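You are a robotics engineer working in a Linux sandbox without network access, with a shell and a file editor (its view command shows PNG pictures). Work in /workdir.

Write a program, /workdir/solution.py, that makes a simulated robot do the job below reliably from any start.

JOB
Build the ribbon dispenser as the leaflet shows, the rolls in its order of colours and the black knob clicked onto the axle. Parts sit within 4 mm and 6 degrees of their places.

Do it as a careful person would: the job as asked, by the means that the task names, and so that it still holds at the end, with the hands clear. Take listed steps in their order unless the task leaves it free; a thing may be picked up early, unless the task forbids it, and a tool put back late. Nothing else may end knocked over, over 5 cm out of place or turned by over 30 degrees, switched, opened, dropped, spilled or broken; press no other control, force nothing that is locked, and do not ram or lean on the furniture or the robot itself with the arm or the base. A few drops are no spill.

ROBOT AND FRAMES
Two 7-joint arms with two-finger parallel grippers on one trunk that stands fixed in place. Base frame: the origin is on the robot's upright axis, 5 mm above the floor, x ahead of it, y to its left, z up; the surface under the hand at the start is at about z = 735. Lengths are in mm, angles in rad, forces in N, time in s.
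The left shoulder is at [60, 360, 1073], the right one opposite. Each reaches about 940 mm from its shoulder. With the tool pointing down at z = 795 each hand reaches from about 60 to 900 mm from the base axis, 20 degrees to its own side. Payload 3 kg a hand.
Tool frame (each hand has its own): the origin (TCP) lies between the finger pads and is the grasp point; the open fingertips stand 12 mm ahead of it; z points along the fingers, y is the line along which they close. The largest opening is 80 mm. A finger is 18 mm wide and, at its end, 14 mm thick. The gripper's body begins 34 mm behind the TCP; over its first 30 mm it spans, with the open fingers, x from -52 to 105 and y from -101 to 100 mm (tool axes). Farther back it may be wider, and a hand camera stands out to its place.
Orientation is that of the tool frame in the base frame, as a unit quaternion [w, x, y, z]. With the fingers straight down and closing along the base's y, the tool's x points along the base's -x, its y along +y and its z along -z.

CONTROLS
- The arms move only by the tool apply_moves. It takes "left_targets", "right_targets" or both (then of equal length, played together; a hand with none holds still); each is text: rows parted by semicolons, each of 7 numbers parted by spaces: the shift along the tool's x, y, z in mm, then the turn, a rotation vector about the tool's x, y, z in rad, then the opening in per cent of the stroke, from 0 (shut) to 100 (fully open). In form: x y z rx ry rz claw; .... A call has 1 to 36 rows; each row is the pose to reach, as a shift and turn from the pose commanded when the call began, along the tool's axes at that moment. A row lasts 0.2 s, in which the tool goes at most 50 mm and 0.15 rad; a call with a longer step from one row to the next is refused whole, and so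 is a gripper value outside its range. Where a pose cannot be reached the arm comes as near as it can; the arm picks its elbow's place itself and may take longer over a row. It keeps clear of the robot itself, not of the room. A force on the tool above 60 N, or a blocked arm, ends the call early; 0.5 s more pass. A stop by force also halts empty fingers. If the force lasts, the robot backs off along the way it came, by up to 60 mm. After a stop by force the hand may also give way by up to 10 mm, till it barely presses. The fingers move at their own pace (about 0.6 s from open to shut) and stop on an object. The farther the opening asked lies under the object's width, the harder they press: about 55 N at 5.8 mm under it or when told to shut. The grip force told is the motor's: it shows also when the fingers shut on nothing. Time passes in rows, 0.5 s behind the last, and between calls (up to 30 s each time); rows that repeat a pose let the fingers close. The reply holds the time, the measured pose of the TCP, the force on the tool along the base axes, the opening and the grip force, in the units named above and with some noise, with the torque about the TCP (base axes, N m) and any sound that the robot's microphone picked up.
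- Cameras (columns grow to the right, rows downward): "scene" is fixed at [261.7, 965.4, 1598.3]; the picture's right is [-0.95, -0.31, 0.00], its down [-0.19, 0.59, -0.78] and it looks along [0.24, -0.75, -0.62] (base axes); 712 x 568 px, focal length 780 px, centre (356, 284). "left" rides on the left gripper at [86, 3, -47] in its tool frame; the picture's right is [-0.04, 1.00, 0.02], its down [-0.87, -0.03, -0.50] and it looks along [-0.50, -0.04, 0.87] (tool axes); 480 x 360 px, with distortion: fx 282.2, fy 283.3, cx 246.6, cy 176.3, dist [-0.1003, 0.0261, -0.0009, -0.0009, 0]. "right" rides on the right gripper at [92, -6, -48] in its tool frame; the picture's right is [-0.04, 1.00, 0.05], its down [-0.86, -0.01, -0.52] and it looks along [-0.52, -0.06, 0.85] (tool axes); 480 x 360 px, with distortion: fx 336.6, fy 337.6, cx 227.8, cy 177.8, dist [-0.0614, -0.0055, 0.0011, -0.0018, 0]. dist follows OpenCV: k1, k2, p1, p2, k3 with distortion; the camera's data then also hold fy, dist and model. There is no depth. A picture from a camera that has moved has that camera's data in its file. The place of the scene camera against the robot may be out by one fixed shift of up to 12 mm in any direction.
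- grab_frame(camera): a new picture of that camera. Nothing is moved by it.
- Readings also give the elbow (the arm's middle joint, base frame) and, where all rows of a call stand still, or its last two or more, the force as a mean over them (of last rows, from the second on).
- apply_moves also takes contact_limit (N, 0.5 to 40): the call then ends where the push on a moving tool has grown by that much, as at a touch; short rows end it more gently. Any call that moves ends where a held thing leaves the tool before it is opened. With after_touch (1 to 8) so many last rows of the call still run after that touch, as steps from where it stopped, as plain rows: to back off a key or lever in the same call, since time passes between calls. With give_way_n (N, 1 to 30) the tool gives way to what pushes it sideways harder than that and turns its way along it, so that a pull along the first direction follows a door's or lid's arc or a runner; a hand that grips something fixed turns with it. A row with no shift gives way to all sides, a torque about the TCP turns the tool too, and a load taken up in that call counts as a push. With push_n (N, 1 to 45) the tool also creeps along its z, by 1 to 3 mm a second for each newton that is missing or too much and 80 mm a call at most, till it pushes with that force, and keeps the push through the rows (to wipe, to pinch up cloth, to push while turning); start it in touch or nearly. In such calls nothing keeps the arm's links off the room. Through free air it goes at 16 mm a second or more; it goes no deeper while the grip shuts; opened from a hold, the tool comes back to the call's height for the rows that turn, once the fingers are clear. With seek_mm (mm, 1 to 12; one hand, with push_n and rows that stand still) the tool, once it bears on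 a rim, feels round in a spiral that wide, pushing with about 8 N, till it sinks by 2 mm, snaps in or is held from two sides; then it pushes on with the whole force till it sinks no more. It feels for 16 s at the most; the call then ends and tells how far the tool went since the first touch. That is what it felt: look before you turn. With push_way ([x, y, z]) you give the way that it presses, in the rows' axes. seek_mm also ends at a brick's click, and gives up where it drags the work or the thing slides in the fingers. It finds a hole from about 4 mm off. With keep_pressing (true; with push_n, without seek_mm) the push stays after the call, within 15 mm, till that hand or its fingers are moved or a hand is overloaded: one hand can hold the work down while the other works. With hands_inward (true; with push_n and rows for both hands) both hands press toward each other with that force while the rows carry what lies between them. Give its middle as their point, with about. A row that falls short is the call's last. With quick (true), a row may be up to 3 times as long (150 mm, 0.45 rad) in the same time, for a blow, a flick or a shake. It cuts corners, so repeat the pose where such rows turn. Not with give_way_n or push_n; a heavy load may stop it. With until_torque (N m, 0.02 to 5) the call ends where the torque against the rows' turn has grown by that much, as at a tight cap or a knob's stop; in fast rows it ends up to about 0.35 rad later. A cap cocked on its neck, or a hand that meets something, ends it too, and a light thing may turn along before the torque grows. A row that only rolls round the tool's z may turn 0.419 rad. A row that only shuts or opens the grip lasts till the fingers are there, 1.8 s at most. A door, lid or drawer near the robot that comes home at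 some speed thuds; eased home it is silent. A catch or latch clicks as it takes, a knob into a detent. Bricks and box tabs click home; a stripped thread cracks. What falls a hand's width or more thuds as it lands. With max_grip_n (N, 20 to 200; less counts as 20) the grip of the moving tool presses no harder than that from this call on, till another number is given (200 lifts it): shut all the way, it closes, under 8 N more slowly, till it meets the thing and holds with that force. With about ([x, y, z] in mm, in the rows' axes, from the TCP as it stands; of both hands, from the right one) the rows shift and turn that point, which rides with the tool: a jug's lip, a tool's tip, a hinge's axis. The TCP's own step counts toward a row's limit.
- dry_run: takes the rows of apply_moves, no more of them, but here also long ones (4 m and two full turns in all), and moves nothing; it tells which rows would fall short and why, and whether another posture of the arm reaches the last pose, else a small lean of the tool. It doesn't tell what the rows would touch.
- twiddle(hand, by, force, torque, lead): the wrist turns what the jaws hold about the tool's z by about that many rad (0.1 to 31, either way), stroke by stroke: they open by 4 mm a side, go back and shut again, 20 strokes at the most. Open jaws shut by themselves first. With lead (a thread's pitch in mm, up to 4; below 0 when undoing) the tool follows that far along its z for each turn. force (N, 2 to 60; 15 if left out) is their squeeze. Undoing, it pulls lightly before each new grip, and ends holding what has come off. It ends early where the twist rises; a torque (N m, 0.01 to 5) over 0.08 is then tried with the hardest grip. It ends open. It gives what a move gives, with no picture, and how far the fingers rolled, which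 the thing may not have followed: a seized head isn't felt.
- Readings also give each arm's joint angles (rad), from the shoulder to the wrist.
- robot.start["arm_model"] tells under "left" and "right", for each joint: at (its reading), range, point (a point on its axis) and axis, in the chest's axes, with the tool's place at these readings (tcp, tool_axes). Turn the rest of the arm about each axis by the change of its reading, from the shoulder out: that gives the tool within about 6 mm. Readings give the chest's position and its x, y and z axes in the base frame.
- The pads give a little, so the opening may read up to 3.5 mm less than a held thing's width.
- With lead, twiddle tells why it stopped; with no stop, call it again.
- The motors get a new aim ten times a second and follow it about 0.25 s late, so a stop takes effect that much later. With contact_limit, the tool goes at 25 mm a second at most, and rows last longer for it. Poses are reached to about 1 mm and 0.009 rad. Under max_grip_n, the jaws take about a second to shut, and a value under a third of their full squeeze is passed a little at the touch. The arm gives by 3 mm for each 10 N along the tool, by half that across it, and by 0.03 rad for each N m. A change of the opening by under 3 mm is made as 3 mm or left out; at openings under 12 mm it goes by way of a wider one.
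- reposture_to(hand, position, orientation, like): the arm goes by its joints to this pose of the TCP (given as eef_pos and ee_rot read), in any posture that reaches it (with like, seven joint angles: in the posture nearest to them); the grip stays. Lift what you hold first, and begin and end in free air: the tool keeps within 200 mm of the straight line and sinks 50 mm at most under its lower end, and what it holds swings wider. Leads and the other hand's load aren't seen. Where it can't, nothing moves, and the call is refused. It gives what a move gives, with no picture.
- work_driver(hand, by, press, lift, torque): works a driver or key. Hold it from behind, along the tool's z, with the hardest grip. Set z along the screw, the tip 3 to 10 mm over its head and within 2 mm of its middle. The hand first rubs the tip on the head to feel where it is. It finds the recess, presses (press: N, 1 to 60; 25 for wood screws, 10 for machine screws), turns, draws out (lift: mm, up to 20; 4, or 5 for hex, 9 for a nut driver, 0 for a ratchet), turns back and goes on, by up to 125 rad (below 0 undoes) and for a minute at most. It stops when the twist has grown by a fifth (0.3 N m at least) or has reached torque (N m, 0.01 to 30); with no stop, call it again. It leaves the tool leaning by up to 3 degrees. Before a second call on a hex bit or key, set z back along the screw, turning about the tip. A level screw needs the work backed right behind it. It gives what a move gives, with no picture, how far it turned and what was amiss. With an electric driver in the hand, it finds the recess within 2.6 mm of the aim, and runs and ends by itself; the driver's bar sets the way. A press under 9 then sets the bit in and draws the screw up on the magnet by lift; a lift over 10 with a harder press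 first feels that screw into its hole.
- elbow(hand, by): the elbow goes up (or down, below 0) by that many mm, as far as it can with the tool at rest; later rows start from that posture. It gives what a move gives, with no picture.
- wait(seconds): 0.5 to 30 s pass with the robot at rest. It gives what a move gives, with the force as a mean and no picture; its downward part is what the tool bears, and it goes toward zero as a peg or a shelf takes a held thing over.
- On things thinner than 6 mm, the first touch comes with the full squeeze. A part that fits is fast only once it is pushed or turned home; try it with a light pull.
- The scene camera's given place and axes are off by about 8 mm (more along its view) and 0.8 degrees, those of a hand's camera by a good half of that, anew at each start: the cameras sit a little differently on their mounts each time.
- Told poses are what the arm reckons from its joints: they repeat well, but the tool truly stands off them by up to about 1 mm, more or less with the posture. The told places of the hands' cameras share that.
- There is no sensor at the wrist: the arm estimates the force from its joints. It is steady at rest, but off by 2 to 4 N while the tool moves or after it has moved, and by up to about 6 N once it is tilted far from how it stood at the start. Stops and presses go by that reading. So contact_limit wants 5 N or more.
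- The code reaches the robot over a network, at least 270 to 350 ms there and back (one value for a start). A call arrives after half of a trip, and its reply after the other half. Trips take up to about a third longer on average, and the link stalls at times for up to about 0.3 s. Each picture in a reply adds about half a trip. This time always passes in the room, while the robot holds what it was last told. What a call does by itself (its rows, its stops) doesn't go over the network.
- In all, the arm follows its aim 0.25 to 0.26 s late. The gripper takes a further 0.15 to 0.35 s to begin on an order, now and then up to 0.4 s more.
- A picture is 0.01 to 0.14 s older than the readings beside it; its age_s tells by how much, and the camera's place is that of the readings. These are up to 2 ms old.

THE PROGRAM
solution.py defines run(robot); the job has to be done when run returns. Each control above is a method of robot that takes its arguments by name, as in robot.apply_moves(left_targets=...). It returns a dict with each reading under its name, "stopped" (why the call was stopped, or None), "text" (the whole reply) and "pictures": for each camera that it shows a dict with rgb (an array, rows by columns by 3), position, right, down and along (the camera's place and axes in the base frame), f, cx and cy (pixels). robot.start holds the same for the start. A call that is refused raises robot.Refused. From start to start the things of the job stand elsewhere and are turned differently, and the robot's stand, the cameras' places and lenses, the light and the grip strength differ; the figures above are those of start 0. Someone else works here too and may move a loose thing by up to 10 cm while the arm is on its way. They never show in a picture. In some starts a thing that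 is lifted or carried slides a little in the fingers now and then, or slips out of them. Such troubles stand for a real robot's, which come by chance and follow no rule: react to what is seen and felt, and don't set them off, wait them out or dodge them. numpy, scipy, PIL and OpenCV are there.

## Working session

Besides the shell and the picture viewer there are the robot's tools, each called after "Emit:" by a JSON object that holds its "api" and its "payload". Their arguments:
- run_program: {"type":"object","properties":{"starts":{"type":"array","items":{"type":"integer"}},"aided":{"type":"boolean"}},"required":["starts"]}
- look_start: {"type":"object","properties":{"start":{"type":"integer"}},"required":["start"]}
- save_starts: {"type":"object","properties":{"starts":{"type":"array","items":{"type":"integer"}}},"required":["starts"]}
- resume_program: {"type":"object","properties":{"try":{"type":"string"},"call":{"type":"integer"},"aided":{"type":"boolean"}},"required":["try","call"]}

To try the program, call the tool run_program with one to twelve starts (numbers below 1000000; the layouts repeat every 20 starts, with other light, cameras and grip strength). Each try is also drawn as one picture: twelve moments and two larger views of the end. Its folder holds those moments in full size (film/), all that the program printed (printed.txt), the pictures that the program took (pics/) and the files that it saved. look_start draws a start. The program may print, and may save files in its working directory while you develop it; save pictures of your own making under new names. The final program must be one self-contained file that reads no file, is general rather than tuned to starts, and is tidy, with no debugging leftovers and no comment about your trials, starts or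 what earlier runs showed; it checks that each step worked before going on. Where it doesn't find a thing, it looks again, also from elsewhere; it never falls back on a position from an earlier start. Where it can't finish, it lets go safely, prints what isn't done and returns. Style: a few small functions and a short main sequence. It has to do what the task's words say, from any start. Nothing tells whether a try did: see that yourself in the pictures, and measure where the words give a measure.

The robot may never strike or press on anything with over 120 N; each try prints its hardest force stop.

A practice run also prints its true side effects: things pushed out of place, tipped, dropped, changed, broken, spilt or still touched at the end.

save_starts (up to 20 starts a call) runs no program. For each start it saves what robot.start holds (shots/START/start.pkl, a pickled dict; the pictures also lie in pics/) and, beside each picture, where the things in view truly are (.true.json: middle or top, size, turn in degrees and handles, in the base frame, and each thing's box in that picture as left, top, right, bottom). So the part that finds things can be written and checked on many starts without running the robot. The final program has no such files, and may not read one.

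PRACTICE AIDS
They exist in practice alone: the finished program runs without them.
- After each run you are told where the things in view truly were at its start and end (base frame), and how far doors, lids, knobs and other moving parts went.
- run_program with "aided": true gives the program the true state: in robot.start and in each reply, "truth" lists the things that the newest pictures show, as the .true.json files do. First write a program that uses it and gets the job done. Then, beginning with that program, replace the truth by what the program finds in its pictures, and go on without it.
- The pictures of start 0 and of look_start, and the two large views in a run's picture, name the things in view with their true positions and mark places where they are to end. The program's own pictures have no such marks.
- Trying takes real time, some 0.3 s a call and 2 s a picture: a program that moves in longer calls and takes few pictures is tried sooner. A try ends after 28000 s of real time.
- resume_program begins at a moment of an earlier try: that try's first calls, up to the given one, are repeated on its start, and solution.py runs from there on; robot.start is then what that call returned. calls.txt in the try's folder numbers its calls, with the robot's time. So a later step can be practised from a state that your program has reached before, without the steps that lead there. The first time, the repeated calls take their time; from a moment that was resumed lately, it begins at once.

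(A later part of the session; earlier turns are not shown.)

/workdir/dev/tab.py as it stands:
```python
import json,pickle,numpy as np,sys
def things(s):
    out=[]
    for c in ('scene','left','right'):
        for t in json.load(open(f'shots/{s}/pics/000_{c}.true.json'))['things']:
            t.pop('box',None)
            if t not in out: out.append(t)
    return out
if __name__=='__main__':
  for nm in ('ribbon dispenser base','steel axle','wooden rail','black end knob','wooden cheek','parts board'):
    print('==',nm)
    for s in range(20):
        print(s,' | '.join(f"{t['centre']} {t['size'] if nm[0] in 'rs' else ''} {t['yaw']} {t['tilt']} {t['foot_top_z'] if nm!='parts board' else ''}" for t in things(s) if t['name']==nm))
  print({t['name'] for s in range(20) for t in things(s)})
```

```bash
cd /workdir; python3 - <<'E' | sed 's/\.0//g; s/,//g'
import sys; sys.path.insert(0,'dev')
from tab import *
for s in range(20):
    print(s,[t for t in things(s) if t['name']=='leaflet'], [(t['centre'],t['yaw'],t['tilt']) for t in things(s) if t['name']=='ribbon roll'])
for s in range(20):
    st=pickle.load(open(f'shots/{s}/start.pkl','rb'))
    print(s,st['left_eef_pos'],st['right_eef_pos'],[ (st['pictures'][k]['f']) for k in ('scene','left','right')], st['chest position'],[(t['name'][:6],t.get('centre')) for t in things(s) if 'shirt' in t['name']])
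E
python3 - <<'E'
import pickle,cv2,numpy as np
st=pickle.load(open('/workdir/shots/12/start.pkl','rb'))
im=st['pictures']['scene']['rgb'][...,::-1]
cv2.imwrite('/workdir/dev/a.png',cv2.resize(im,None,fx=2,fy=2,interpolation=cv2.INTER_CUBIC))
E
```

```text
0 [] [([639 200 763] 11 90) ([540 291 765] -144 90) ([537 340 765] -148 90) ([543 243 765] -144 90) ([645 322 765] -144 90) ([648 274 765] -148 90)]
1 [] [([572 289 762] -6 90) ([673 205 762] -6 90) ([678 254 762] -6 90) ([568 240 762] -6 90) ([668 156 762] -6 90) ([563 191 762] -6 90)]
2 [] [([738 462 781] 10 90) ([750 413 781] -151 90) ([637 413 781] 10 90) ([648 364 781] 16 90) ([625 461 781] -170 90) ([761 365 781] -103 90)]
3 [] [([714 209 764] 168 90) ([605 301 765] 131 91) ([611 355 764] 174 90) ([725 315 764] 174 90) ([720 262 764] 174 90) ([600 249 764] 173 90)]
4 [] [([802 123 780] 90 90) ([691 239 780] 163 90) ([798 219 780] -178 90) ([693 191 780] 167 90) ([800 171 780] 141 90) ([695 143 780] 117 90)]
5 [] [([650 361 770] 7 90) ([532 420 770] 7 90) ([538 371 770] 7 90) ([637 459 770] 7 90) ([525 470 770] 7 90) ([644 410 770] 7 90)]
6 [{'name': 'leaflet' 'centre': [902 65 869] 'size': [420 193 265] 'yaw': -104 'tilt': 0 'foot_top_z': [736 1002]}] [([673 305 768] 160 90) ([565 277 768] -143 90) ([564 326 768] 157 90) ([675 256 768] 142 90) ([672 354 768] -179 90) ([562 375 768] 159 90)]
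7 [] [([701 293 772] -150 90) ([767 181 772] 156 90) ([680 249 772] -166 90) ([722 337 773] 73 90) ([788 225 772] 160 90) ([809 269 772] -164 90)]
8 [] [([694 290 779] -35 90) ([600 385 779] -16 90) ([684 241 779] 109 90) ([590 336 779] -16 90) ([581 287 779] -18 90) ([704 339 779] 171 90)]
9 [] [([626 275 764] -1 90) ([627 327 764] -1 90) ([624 223 764] -1 90) ([742 298 764] -1 90) ([740 246 764] -1 90) ([739 194 764] -1 90)]
10 [] [([796 224 766] 58 90) ([789 274 766] 50 90) ([675 284 766] 9 90) ([682 234 766] 12 90) ([803 174 766] -73 90) ([689 183 766] 48 90)]
11 [] [([783 93 778] -22 90) ([679 177 778] 166 90) ([791 193 778] -7 90) ([787 143 778] -7 90) ([675 127 778] 5 90) ([683 227 778] -132 90)]
12 [] [([577 374 764] 59 90) ([557 278 764] -6 90) ([567 326 764] 166 90) ([668 281 764] -114 90) ([656 205 762] -13 90) ([678 329 764] -66 91)]
13 [] [([618 380 774] -2 90) ([715 252 774] 6 90) ([614 332 774] -3 90) ([610 284 774] -3 90) ([718 300 774] -48 90) ([722 348 774] 7 90)]
14 [] [([697 193 775] -6 90) ([814 206 775] 16 90) ([820 258 775] -9 90) ([703 245 775] 27 90) ([808 155 775] -5 90) ([709 297 775] -9 90)]
15 [{'name': 'leaflet' 'centre': [937 -60 882] 'size': [420 193 265] 'yaw': -85 'tilt': 0 'foot_top_z': [749 1014]}] [([640 272 780] 166 90) ([629 224 780] 166 90) ([553 368 780] 166 90) ([541 321 780] 166 90) ([652 319 780] -14 90) ([530 273 780] -14 90)]
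16 [] [([703 95 762] -167 90) ([580 202 762] -145 90) ([593 105 762] -173 90) ([690 192 762] -169 90) ([587 153 762] -174 90) ([697 143 762] -168 90)]
17 [] [([660 186 763] 168 90) ([666 235 763] 170 90) ([567 322 763] 176 90) ([672 284 763] 169 90) ([555 224 763] 140 90) ([561 273 763] 144 90)]
18 [] [([682 254 763] 155 90) ([681 151 764] 146 90) ([795 227 763] 179 90) ([794 124 763] 140 90) ([681 202 763] 146 90) ([795 175 763] 174 90)]
19 [] [([796 427 777] -18 90) ([686 498 777] -5 90) ([798 378 777] -83 90) ([687 449 777] 75 90) ([795 476 777] 67 90) ([688 400 777] 1 90)]
0 [484.1 250.9 1076.9] [520.4 -193.9 1056.3] [780.3 282.2 336.6] [0.1 0 1072.8] []
1 [613.9 270.7 1044.8] [538.1 -218.3 1049.2] [557.4 267.2 296.3] [-0 -0.1 1072.9] [('yellow' [813 553 763])]
2 [509.7 425.6 1050.2] [592.9 -150.8 1074.6] [650.9 317 281.8] [0 -0.1 1073] []
3 [611.8 310.3 984.7] [516.6 -133.2 1044.7] [780.3 274 316] [-0 0 1073] [('yellow' [869 587 762]) ('folded' [608 698 762])]
4 [615.5 179.8 1096.2] [608 -231.1 1047.2] [780.3 291 326.9] [0 -0.1 1073] []
5 [515.5 471 1073.7] [409.2 -35.3 1061.9] [515.5 305.5 328.9] [0.1 0.1 1073.1] []
6 [523.1 247.1 991.7] [479.3 -77.8 1034.9] [763.5 303.2 263.3] [-0 -0 1072.9] []
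7 [532.6 199.9 1052.4] [493 -185.8 996.9] [587 328.7 310.7] [0 -0 1073.1] []
8 [570.7 353.2 1061.6] [531.7 -108.7 1029.9] [780.3 272.2 276.4] [0.1 -0 1073.1] []
9 [548.5 213.8 1076.9] [549.1 -181.6 1058.3] [628.5 299.8 267.4] [0 -0.1 1073.1] []
10 [498.2 191.1 1081.9] [632.6 -281.4 1063.1] [566 290.5 318.1] [-0.1 -0 1072.9] []
11 [511.2 176.7 1077.9] [512.3 -336.2 1037.3] [486.1 284.3 297.4] [-0 0.2 1072.9] []
12 [542.4 221.5 1028.4] [601.5 -255 1066.3] [728.1 315.5 258.8] [0.1 0.2 1073.1] []
13 [339.6 673 1002.1] [608.2 -237.4 1060.8] [664.7 293.7 312.1] [0 -0 1073.2] [('folded' [597 750 775]) ('folded' [607 755 754])]
14 [556.5 196.2 1035.2] [483.5 -185 1074.7] [600.5 289.3 332] [-0.1 0 1072.8] []
15 [531.5 291.3 997.8] [586.9 -162.5 1060.8] [614.2 299.6 342.5] [-0 0.1 1072.9] []
16 [553.4 201.9 1032.4] [489.3 -302.1 1037.3] [780.3 316.4 305.3] [-0.1 -0.1 1072.9] []
17 [609.8 214.7 1030.3] [522 -160 1016.6] [474.7 279.3 308.1] [-0.2 -0.1 1073] []
18 [654.6 148.8 1013.9] [544.6 -227.9 1036.8] [683.6 290.1 300.5] [0.1 -0.1 1072.9] []
19 [282.9 715.8 1056.7] [483 -46.4 1025.9] [778.4 294.4 273.9] [0.1 -0.1 1072.9] []
```

View /workdir/dev/a.png

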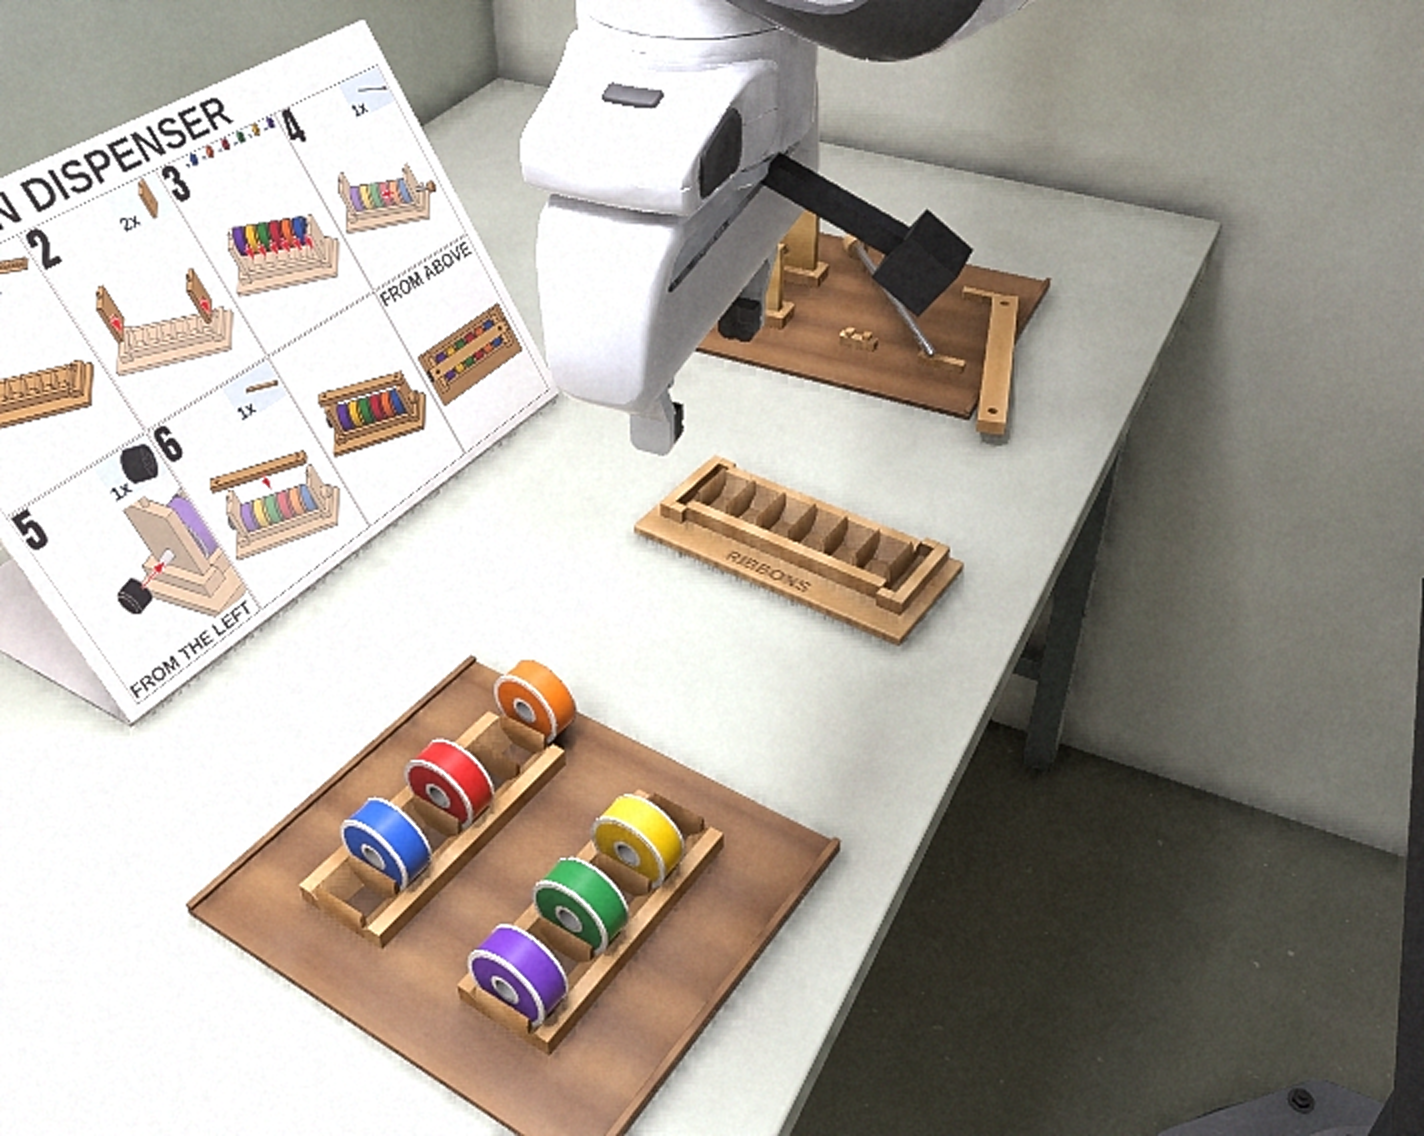

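```bash
cd /workdir; cat > dev/lib0.py <<'E'
import numpy as np, cv2, pickle, time
from scipy.spatial.transform import Rotation as Rot

def rot_of(q): return Rot.from_quat([q[1],q[2],q[3],q[0]]).as_matrix()
def unit(v): v=np.asarray(v,float); return v/np.linalg.norm(v)
def Rz(a): return Rot.from_rotvec([0,0,a]).as_matrix()
def Ry(a): return Rot.from_rotvec([0,a,0]).as_matrix()
def Rx(a): return Rot.from_rotvec([a,0,0]).as_matrix()
DOWN=np.diag([-1.,1,-1])
class Hand:
    def __init__(s,robot,side):
        s.robot,s.side=robot,side
        s.read(robot.start); s.p,s.R=s.mp.copy(),s.mR.copy(); s.claw=100
        pic=robot.start['pictures'].get(side) or robot.grab_frame(camera=side)['pictures'][side]
        s.cp=s.R.T@(pic['position']-s.p); s.cR=s.R.T@np.array([pic['right'],pic['down'],pic['along']]).T
    def read(s,r):
        s.last=r; s.mp=np.array(r[s.side+'_eef_pos']); s.mR=rot_of(r[s.side+'_ee_rot'])
    def move(s,p,R=None,claw=None,step=40,**kw):
        R=s.R if R is None else R
        if claw is not None: s.claw=claw
        d=s.R.T@(np.array(p)-s.p); w=Rot.from_matrix(s.R.T@R).as_rotvec()
        n=int(max(1,np.ceil(np.linalg.norm(d)/step),np.ceil(np.linalg.norm(w)/0.14)))
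        rows='; '.join(' '.join('%.4f'%v for v in [*(d*k/n),*(w*k/n),s.claw]) for k in list(range(1,n+1))+[n])
        r=s.robot.apply_moves(**{s.side+'_targets':rows},**kw)
        s.read(r); s.p,s.R=np.array(p,float),R
        print(s.side,'err',np.round(s.mp-s.p,1),np.round(Rot.from_matrix(s.mR@s.R.T).as_rotvec(),3),r['stopped'],list(r['pictures']))
        return r
    def view(s,P,dist,yaw,pitch):
        R=Rz(yaw)@Ry(pitch)@DOWN
        return np.array(P)-R@(s.cp+s.cR[:,2]*dist),R
E
cat > dev/ex1.py <<'E'
def run(robot):
    L,Rr=Hand(robot,'left'),Hand(robot,'right')
    T=robot.start['truth']
    print(T)
    get=lambda n:[t for t in T if t['name']==n]
    shots=[]
    def shot(h,P,dist,yaw,pitch):
        p,R=h.view(P,dist,np.radians(yaw),np.radians(pitch))
        r=h.move(p,R)
        if len(shots)==0: print(r['text'], r.keys())
        if h.side not in r['pictures']: r=robot.grab_frame(camera=h.side)
        if len(shots)==0: print(r['text'], r.keys())
        shots.append(r)
    b=np.array(get('ribbon dispenser base')[0]['centre'])
    lf=np.array(get('leaflet')[0]['centre'])
    Rr.move([450,-350,1050])
    shot(L,lf,330,-14,-25)
    shot(L,lf+[0,-50,20],200,-14,-25)
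    shot(L,lf+[-50,-110,-50],180,-14,-20)
    shot(L,b,250,0,0)
    shot(L,b,220,-80,30)
    shot(L,b+[-70,-10,0],130,-80,30)
    shot(L,b+[70,10,0],130,-80,30)
    shot(L,b,200,-80,-20)
    shot(L,b,170,9,-10)
    L.move([500,300,1000],DOWN)
    shot(L,[620,315,770],200,0,30)
    L.move([500,300,1000],DOWN)
    c=np.array(get('wooden cheek')[0]['centre'])
    shot(Rr,[580,-290,760],320,0,30)
    shot(Rr,c,170,0,0)
    shot(Rr,c,170,-70,-20)
    Rr.move([550,-300,950],DOWN)
    shot(Rr,get('black end knob')[0]['centre'],130,0,20)
    shot(Rr,get('steel axle')[0]['centre'],180,0,20)
    shot(Rr,get('wooden rail')[0]['centre'],180,0,20)
    pickle.dump(shots,open('shots.pkl','wb'))
E
cat dev/lib0.py dev/ex1.py > solution.py
```

```text
(no output)
```

Emit:
{"api": "run_program", "payload": {"starts": [6], "aided": true}}

```text
start 6: the program ran to its end; ended at 57 s after 36 calls; force stops 0; side effects: none; picture: runs/003_start6/film.png
truly, at the start (base frame, mm): ribbon dispenser base middle [537.0, -13.0, 751.0], turned 9.0 degrees; ribbon roll middle [673.0, 305.0, 768.0], turned 160.0 degrees; ribbon roll middle [565.0, 277.0, 768.0], turned -143.0 degrees; ribbon roll middle [564.0, 326.0, 768.0], turned 157.0 degrees; ribbon roll middle [675.0, 256.0, 768.0], turned 142.0 degrees; ribbon roll middle [672.0, 354.0, 768.0], turned -179.0 degrees; ribbon roll middle [562.0, 375.0, 768.0], turned 159.0 degrees; wooden cheek middle [673.0, -210.0, 781.0], turned 90.0 degrees; wooden cheek middle [673.0, -285.0, 781.0], turned 89.0 degrees; steel axle middle [544.0, -263.0, 749.0], turned 169.0 degrees; wooden rail middle [474.0, -358.0, 752.0], turned 72.0 degrees; black end knob middle [674.0, -425.0, 744.0], turned -69.0 degrees;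 parts board middle [616.0, 315.0, 749.0], turned -88.0 degrees; parts board middle [593.0, -256.0, 746.0], turned -91.0 degrees; leaflet middle [902.0, 65.0, 869.0], turned -104.0 degrees
truly, at the end (base frame, mm): ribbon dispenser base middle [537.0, -13.0, 751.0], turned 9.0 degrees; ribbon roll middle [673.0, 305.0, 768.0], turned 160.0 degrees; ribbon roll middle [565.0, 277.0, 768.0], turned -143.0 degrees; ribbon roll middle [564.0, 326.0, 768.0], turned 157.0 degrees; ribbon roll middle [675.0, 256.0, 768.0], turned 142.0 degrees; ribbon roll middle [672.0, 354.0, 768.0], turned -179.0 degrees; ribbon roll middle [562.0, 375.0, 768.0], turned 159.0 degrees; wooden cheek middle [673.0, -210.0, 781.0], turned 90.0 degrees; wooden cheek middle [673.0, -285.0, 781.0], turned 89.0 degrees; steel axle middle [544.0, -263.0, 749.0], turned 169.0 degrees; wooden rail middle [474.0, -358.0, 752.0], turned 72.0 degrees; black end knob middle [674.0, -425.0, 744.0], turned -69.0 degrees; parts board middle [593.0, -256.0, 746.0], turned -91.0 degrees; parts board middle [616.0, 315.0, 749.0], turned -88.0 degrees
.0, 265.0], 'yaw': -104.0, 'tilt': 0, 'foot_top_z': [736.0, 1002.0]}]
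right err [-0.4 -0.4 -0.2] [0.002 0.    0.   ] None []
left err [ 0.1 -0.1  0. ] [-0.001 -0.002 -0.   ] None []
clock: 4.9
left_eef_pos: [726.1, 113.4, 1040.7]
left_ee_rot: [0.216, 0.119, 0.969, -0.027]
left_wrist_force: [0.1, -0.1, -0.7]
left_ft_torque: [-0.15, 0.14, 0.15]
left_grip_width: 80.2
left_gripper_force: 0.0
left_joint angles: [0.218, 0.339, 0.15, 1.845, -0.185, 0.532, 0.244]
left_elbow: [234.9, 309.1, 1343.8]
right_eef_pos: [449.7, -350.5, 1049.9]
right_ee_rot: [0.0, 0.0, 1.0, 0.0]
right_wrist_force: [0.0, 0.1, -0.2]
right_ft_torque: [-0.09, -0.26, 0.03]
right_grip_width: 80.2
right_gripper_force: 0.1
right_joint angles: [0.244, -0.471, -0.209, 2.595, -0.112, 1.011, 0.115]
right_elbow: [-5.2, -394.0, 1391.2]
left joints allow a turn about the tool's z of: [4.363, -2.443]
chest position: [0.1, -0.0, 1072.9]
chest axes: [[1.0, -0.0001, 0.0], [0.0001, 1.0, 0.0], [0.0, 0.0, 1.0]] dict_keys(['stopped', 'text', 'clock', 'left_eef_pos', 'left_ee_rot', 'left_wrist_force', 'left_ft_torque', 'left_grip_width', 'left_gripper_force', 'left_joint angles', 'left_elbow', 'right_eef_pos', 'right_ee_rot', 'right_wrist_force', 'right_ft_torque', 'right_grip_width', 'right_gripper_force', 'right_joint angles', 'right_elbow', "left joints allow a turn about the tool's z of", 'chest position', 'chest axes', 'truth', 'pictures'])
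taken dict_keys(['stopped', 'text', 'taken', 'truth', 'pictures'])
left err [-0.3 -0.1  0.6] [ 0.    -0.002  0.002] None []
left err [-0.   0.1 -0.5] [0.004 0.002 0.003] None []
left err [-0.1  0.1  0.6] [ 0.     0.    -0.002] None []
left err [-0.1  0.  -0.1] [-0.001 -0.002 -0.003] None []
left err [-0.2 -0.2 -0.1] [-0.001 -0.003 -0.001] None []
left err [0.1 0.7 0.2] [-0.002 -0.001 -0.   ] None []
left err [ 0.2 -0.2  0.4] [ 0.003 -0.002  0.001] None []
left err [-0.1 -0.4 -0.4] [ 0.002 -0.     0.002] None []
left err [-0.3  0.1  0.1] [ 0.    -0.004  0.006] None []
left err [ 0.7 -0.1 -0.2] [-0.002  0.     0.001] None []
left err [-0.2  0.   0.1] [ 0.    -0.004  0.002] None []
right err [-0.3  0.1  0.2] [-0.002  0.     0.001] None []
right err [0.  0.6 0.5] [-0.002  0.002  0.   ] None []
right err [ 0.  -0.2 -0.4] [-0.002 -0.001 -0.001] None []
right err [-0.3 -0.6  0.3] [0.    0.002 0.002] None []
right err [-0.  -1.2 -0.6] [ 0.002  0.001 -0.   ] None []
right err [-0.4 -0.2 -0.2] [ 0.002 -0.003 -0.   ] None []
right err [-0.3 -0.5 -0.2] [ 0.002 -0.001 -0.   ] None []
```

```bash
cd /workdir; ls runs/003_start6 runs/003_start6/pics | head -30; head -8 runs/003_start6/calls.txt | cut -c1-200; cat > dev/mm.py <<'E'
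import sys,cv2,numpy as np
# mm.py out scale ncols rot files...
out,sc,nc,rot=sys.argv[1],float(sys.argv[2]),int(sys.argv[3]),int(sys.argv[4])
ims=[]
for f in sys.argv[5:]:
    im=cv2.imread(f)
    if im.shape[:2]!=(360,480): im=cv2.resize(im,(480,360),interpolation=cv2.INTER_AREA)
    elif rot: im=im[::-1,::-1]
    im=cv2.resize(im,None,fx=sc,fy=sc,interpolation=cv2.INTER_CUBIC if sc>1 else cv2.INTER_AREA)
    cv2.putText(im,f.split('/')[-1][:-4],(5,16),0,0.5,(0,255,255),1); ims.append(im)
while len(ims)%nc: ims.append(ims[0]*0)
cv2.imwrite(out,np.vstack([np.hstack(ims[i:i+nc]) for i in range(0,len(ims),nc)]))
E
F=$(ls runs/003_start6/pics/*.png | grep -v 000_); python3 dev/mm.py dev/a.png 2 2 1 $(echo "$F" | head -4);  python3 dev/mm.py dev/b.png 2 2 1 $(echo "$F" | sed -n 5,8p); python3 dev/mm.py dev/c.png 1.35 3 1 $(echo "$F" | sed -n 9,17p)
```

```text
runs/003_start6:
calls.txt
film
film.png
pics
printed.txt
shots.pkl
solution.py

runs/003_start6/pics:
000_left.json
000_left.png
000_right.json
000_right.png
000_scene.json
000_scene.png
003_left.json
003_left.png
006_left.json
006_left.png
008_left.json
008_left.png
011_left.json
011_left.png
013_left.json
013_left.png
016_left.json
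016_left.png
018_left.json
018_left.png
1 2.3 s apply_moves
2 4.9 s apply_moves
3 5.3 s grab_frame
4 7.4 s apply_moves
5 7.8 s grab_frame
6 9.7 s apply_moves
7 10.1 s grab_frame
8 12.9 s apply_moves
```

View /workdir/dev/a.png

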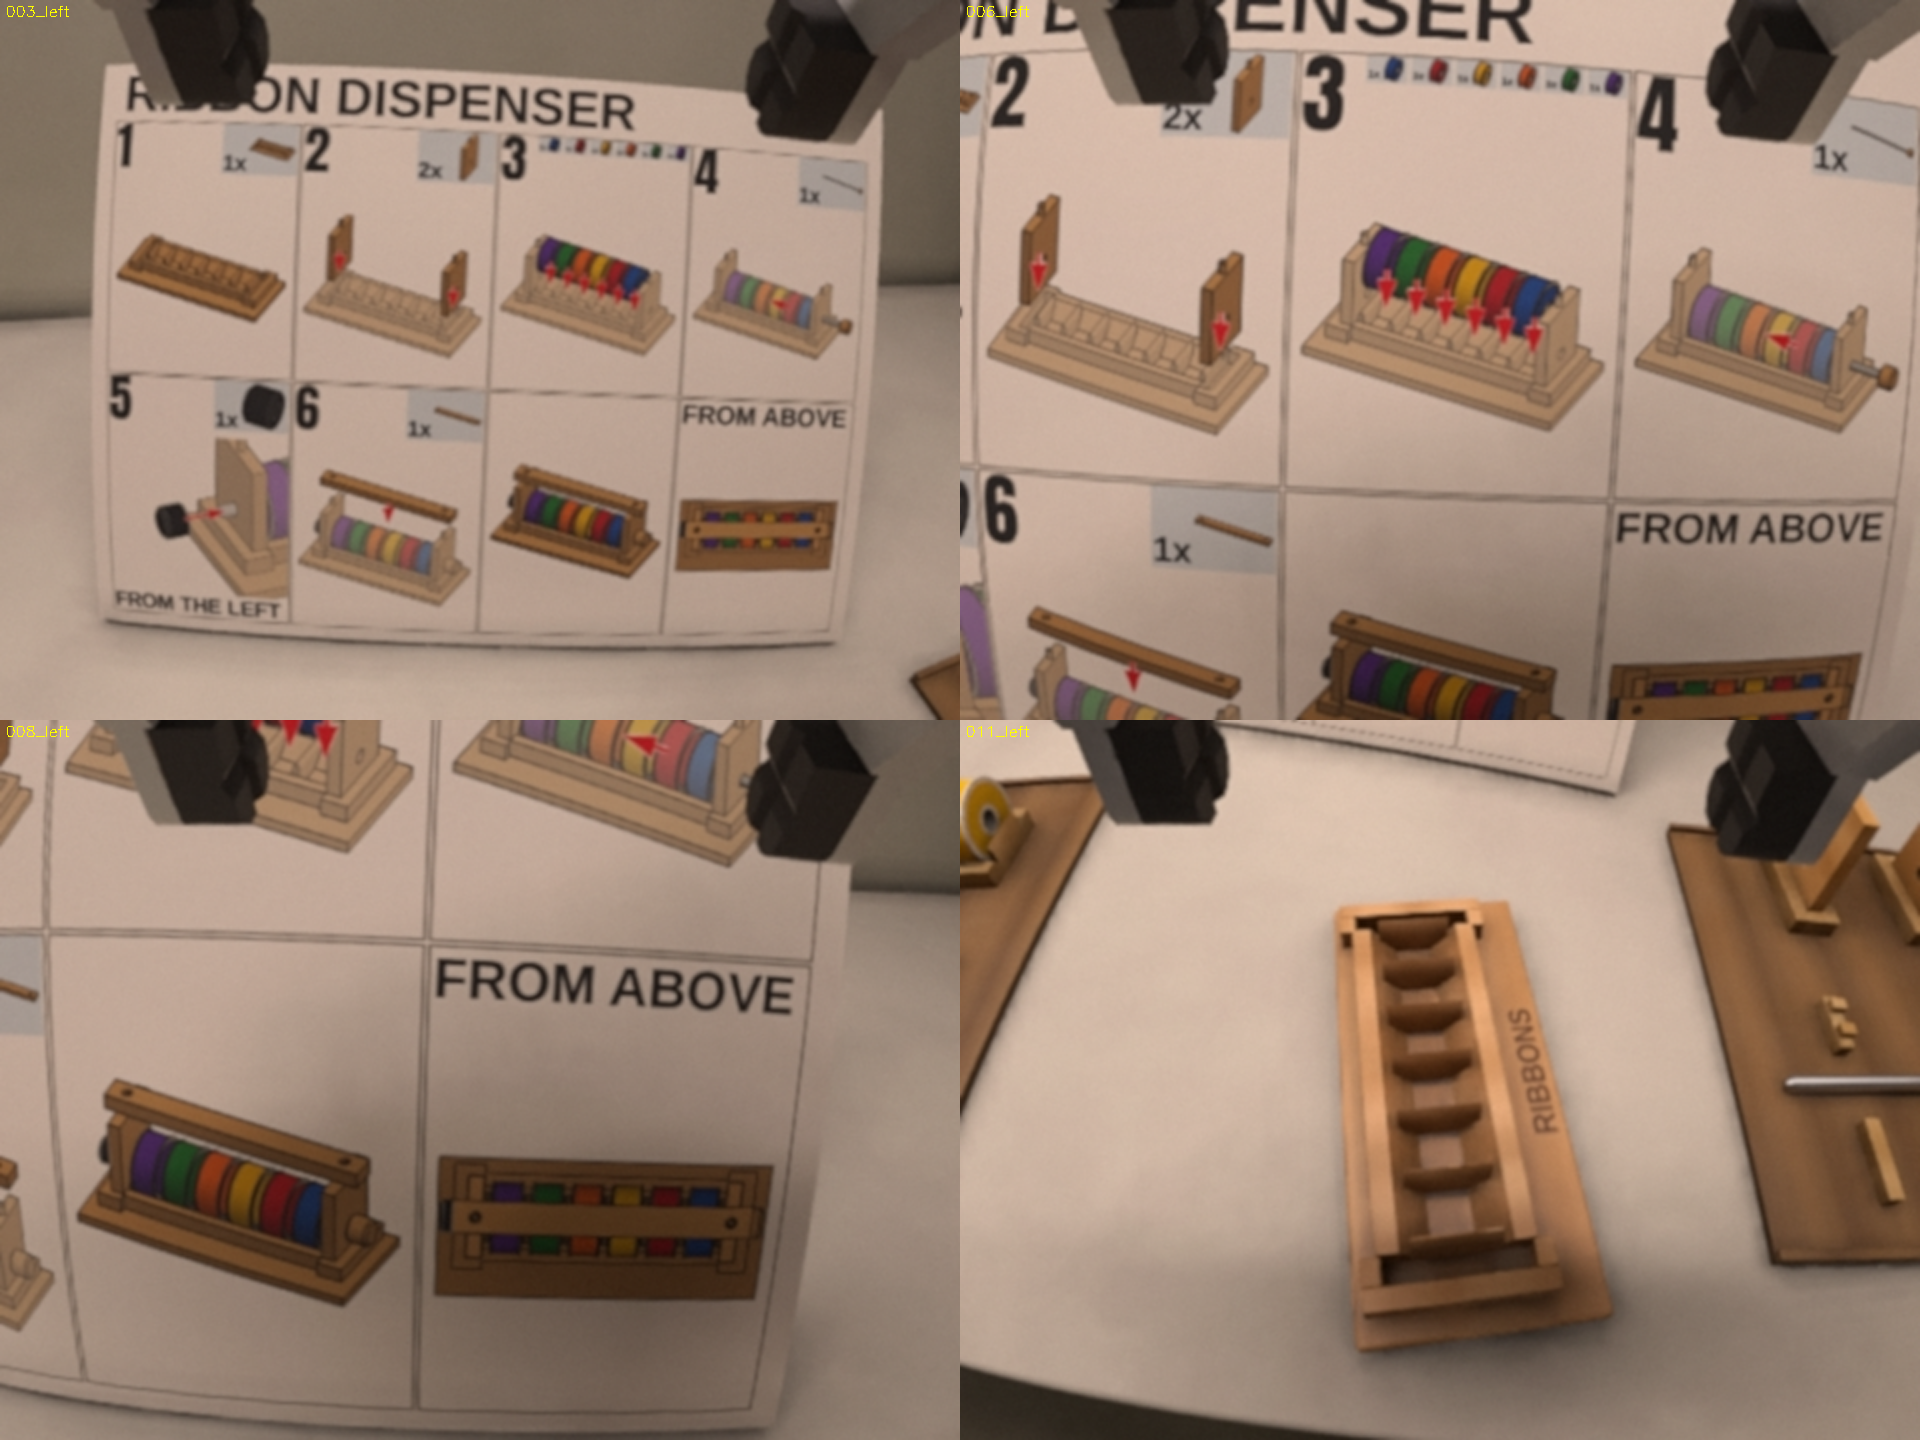

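View /workdir/dev/b.png

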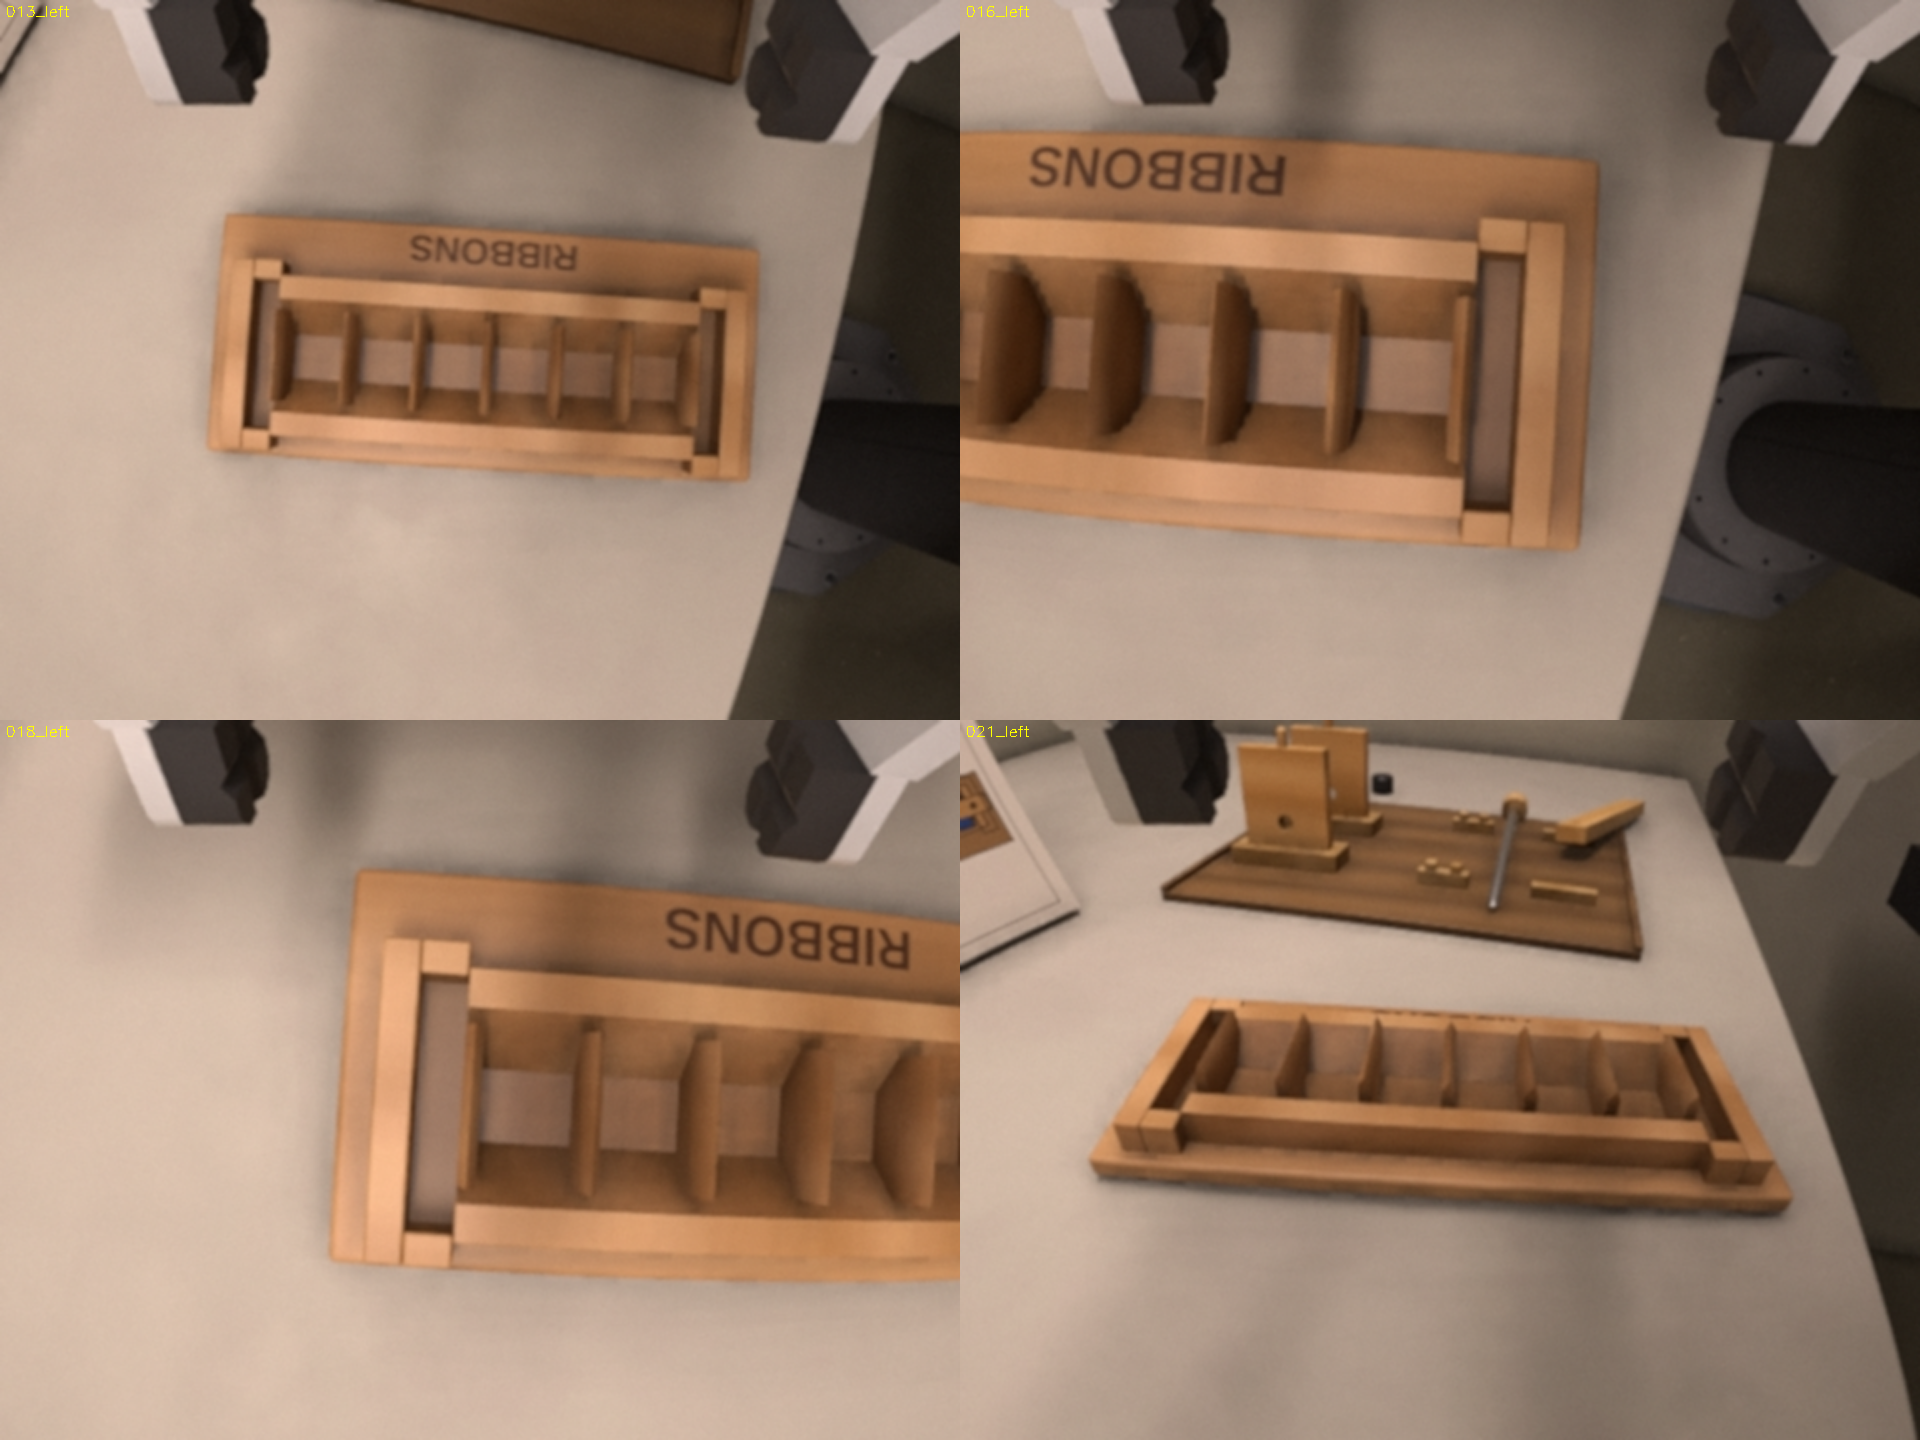

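View /workdir/dev/c.png

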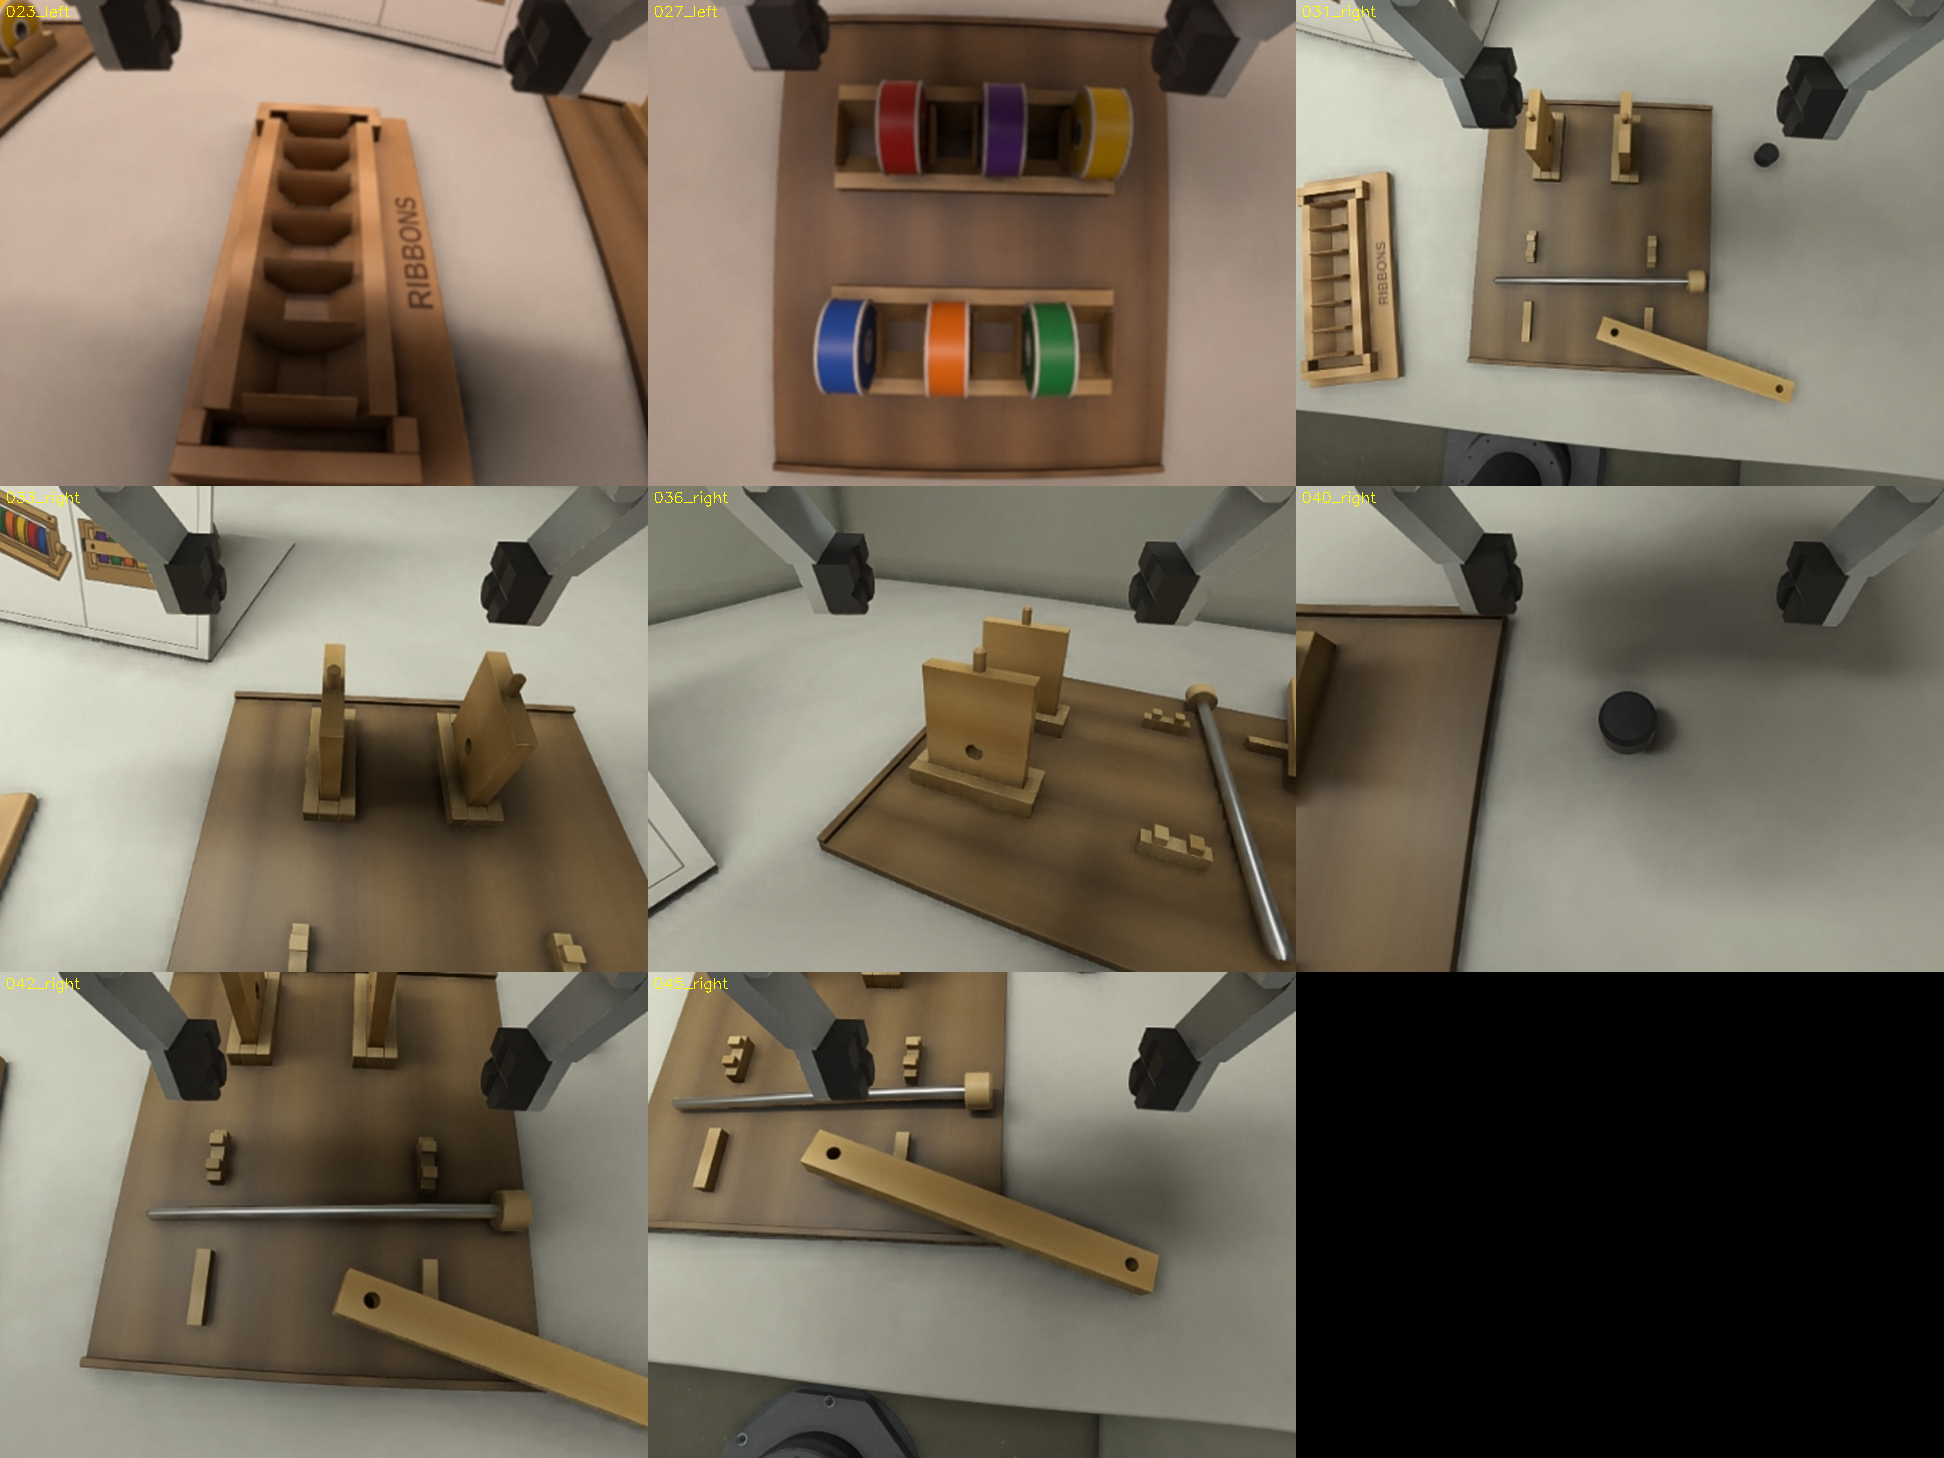

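Emit:
{"api": "save_starts", "payload": {"starts": [20,26,46,1006,33,999999]}}

```text
shots/20: start.pkl, pics/000_scene.true.json, pics/000_right.true.json, pics/000_left.true.json
shots/26: start.pkl, pics/000_scene.true.json, pics/000_right.true.json, pics/000_left.true.json
shots/46: start.pkl, pics/000_scene.true.json, pics/000_right.true.json, pics/000_left.true.json
shots/1006: start.pkl, pics/000_scene.true.json, pics/000_right.true.json, pics/000_left.true.json
shots/33: start.pkl, pics/000_scene.true.json, pics/000_right.true.json, pics/000_left.true.json
shots/999999: start.pkl, pics/000_scene.true.json, pics/000_right.true.json, pics/000_left.true.json
```

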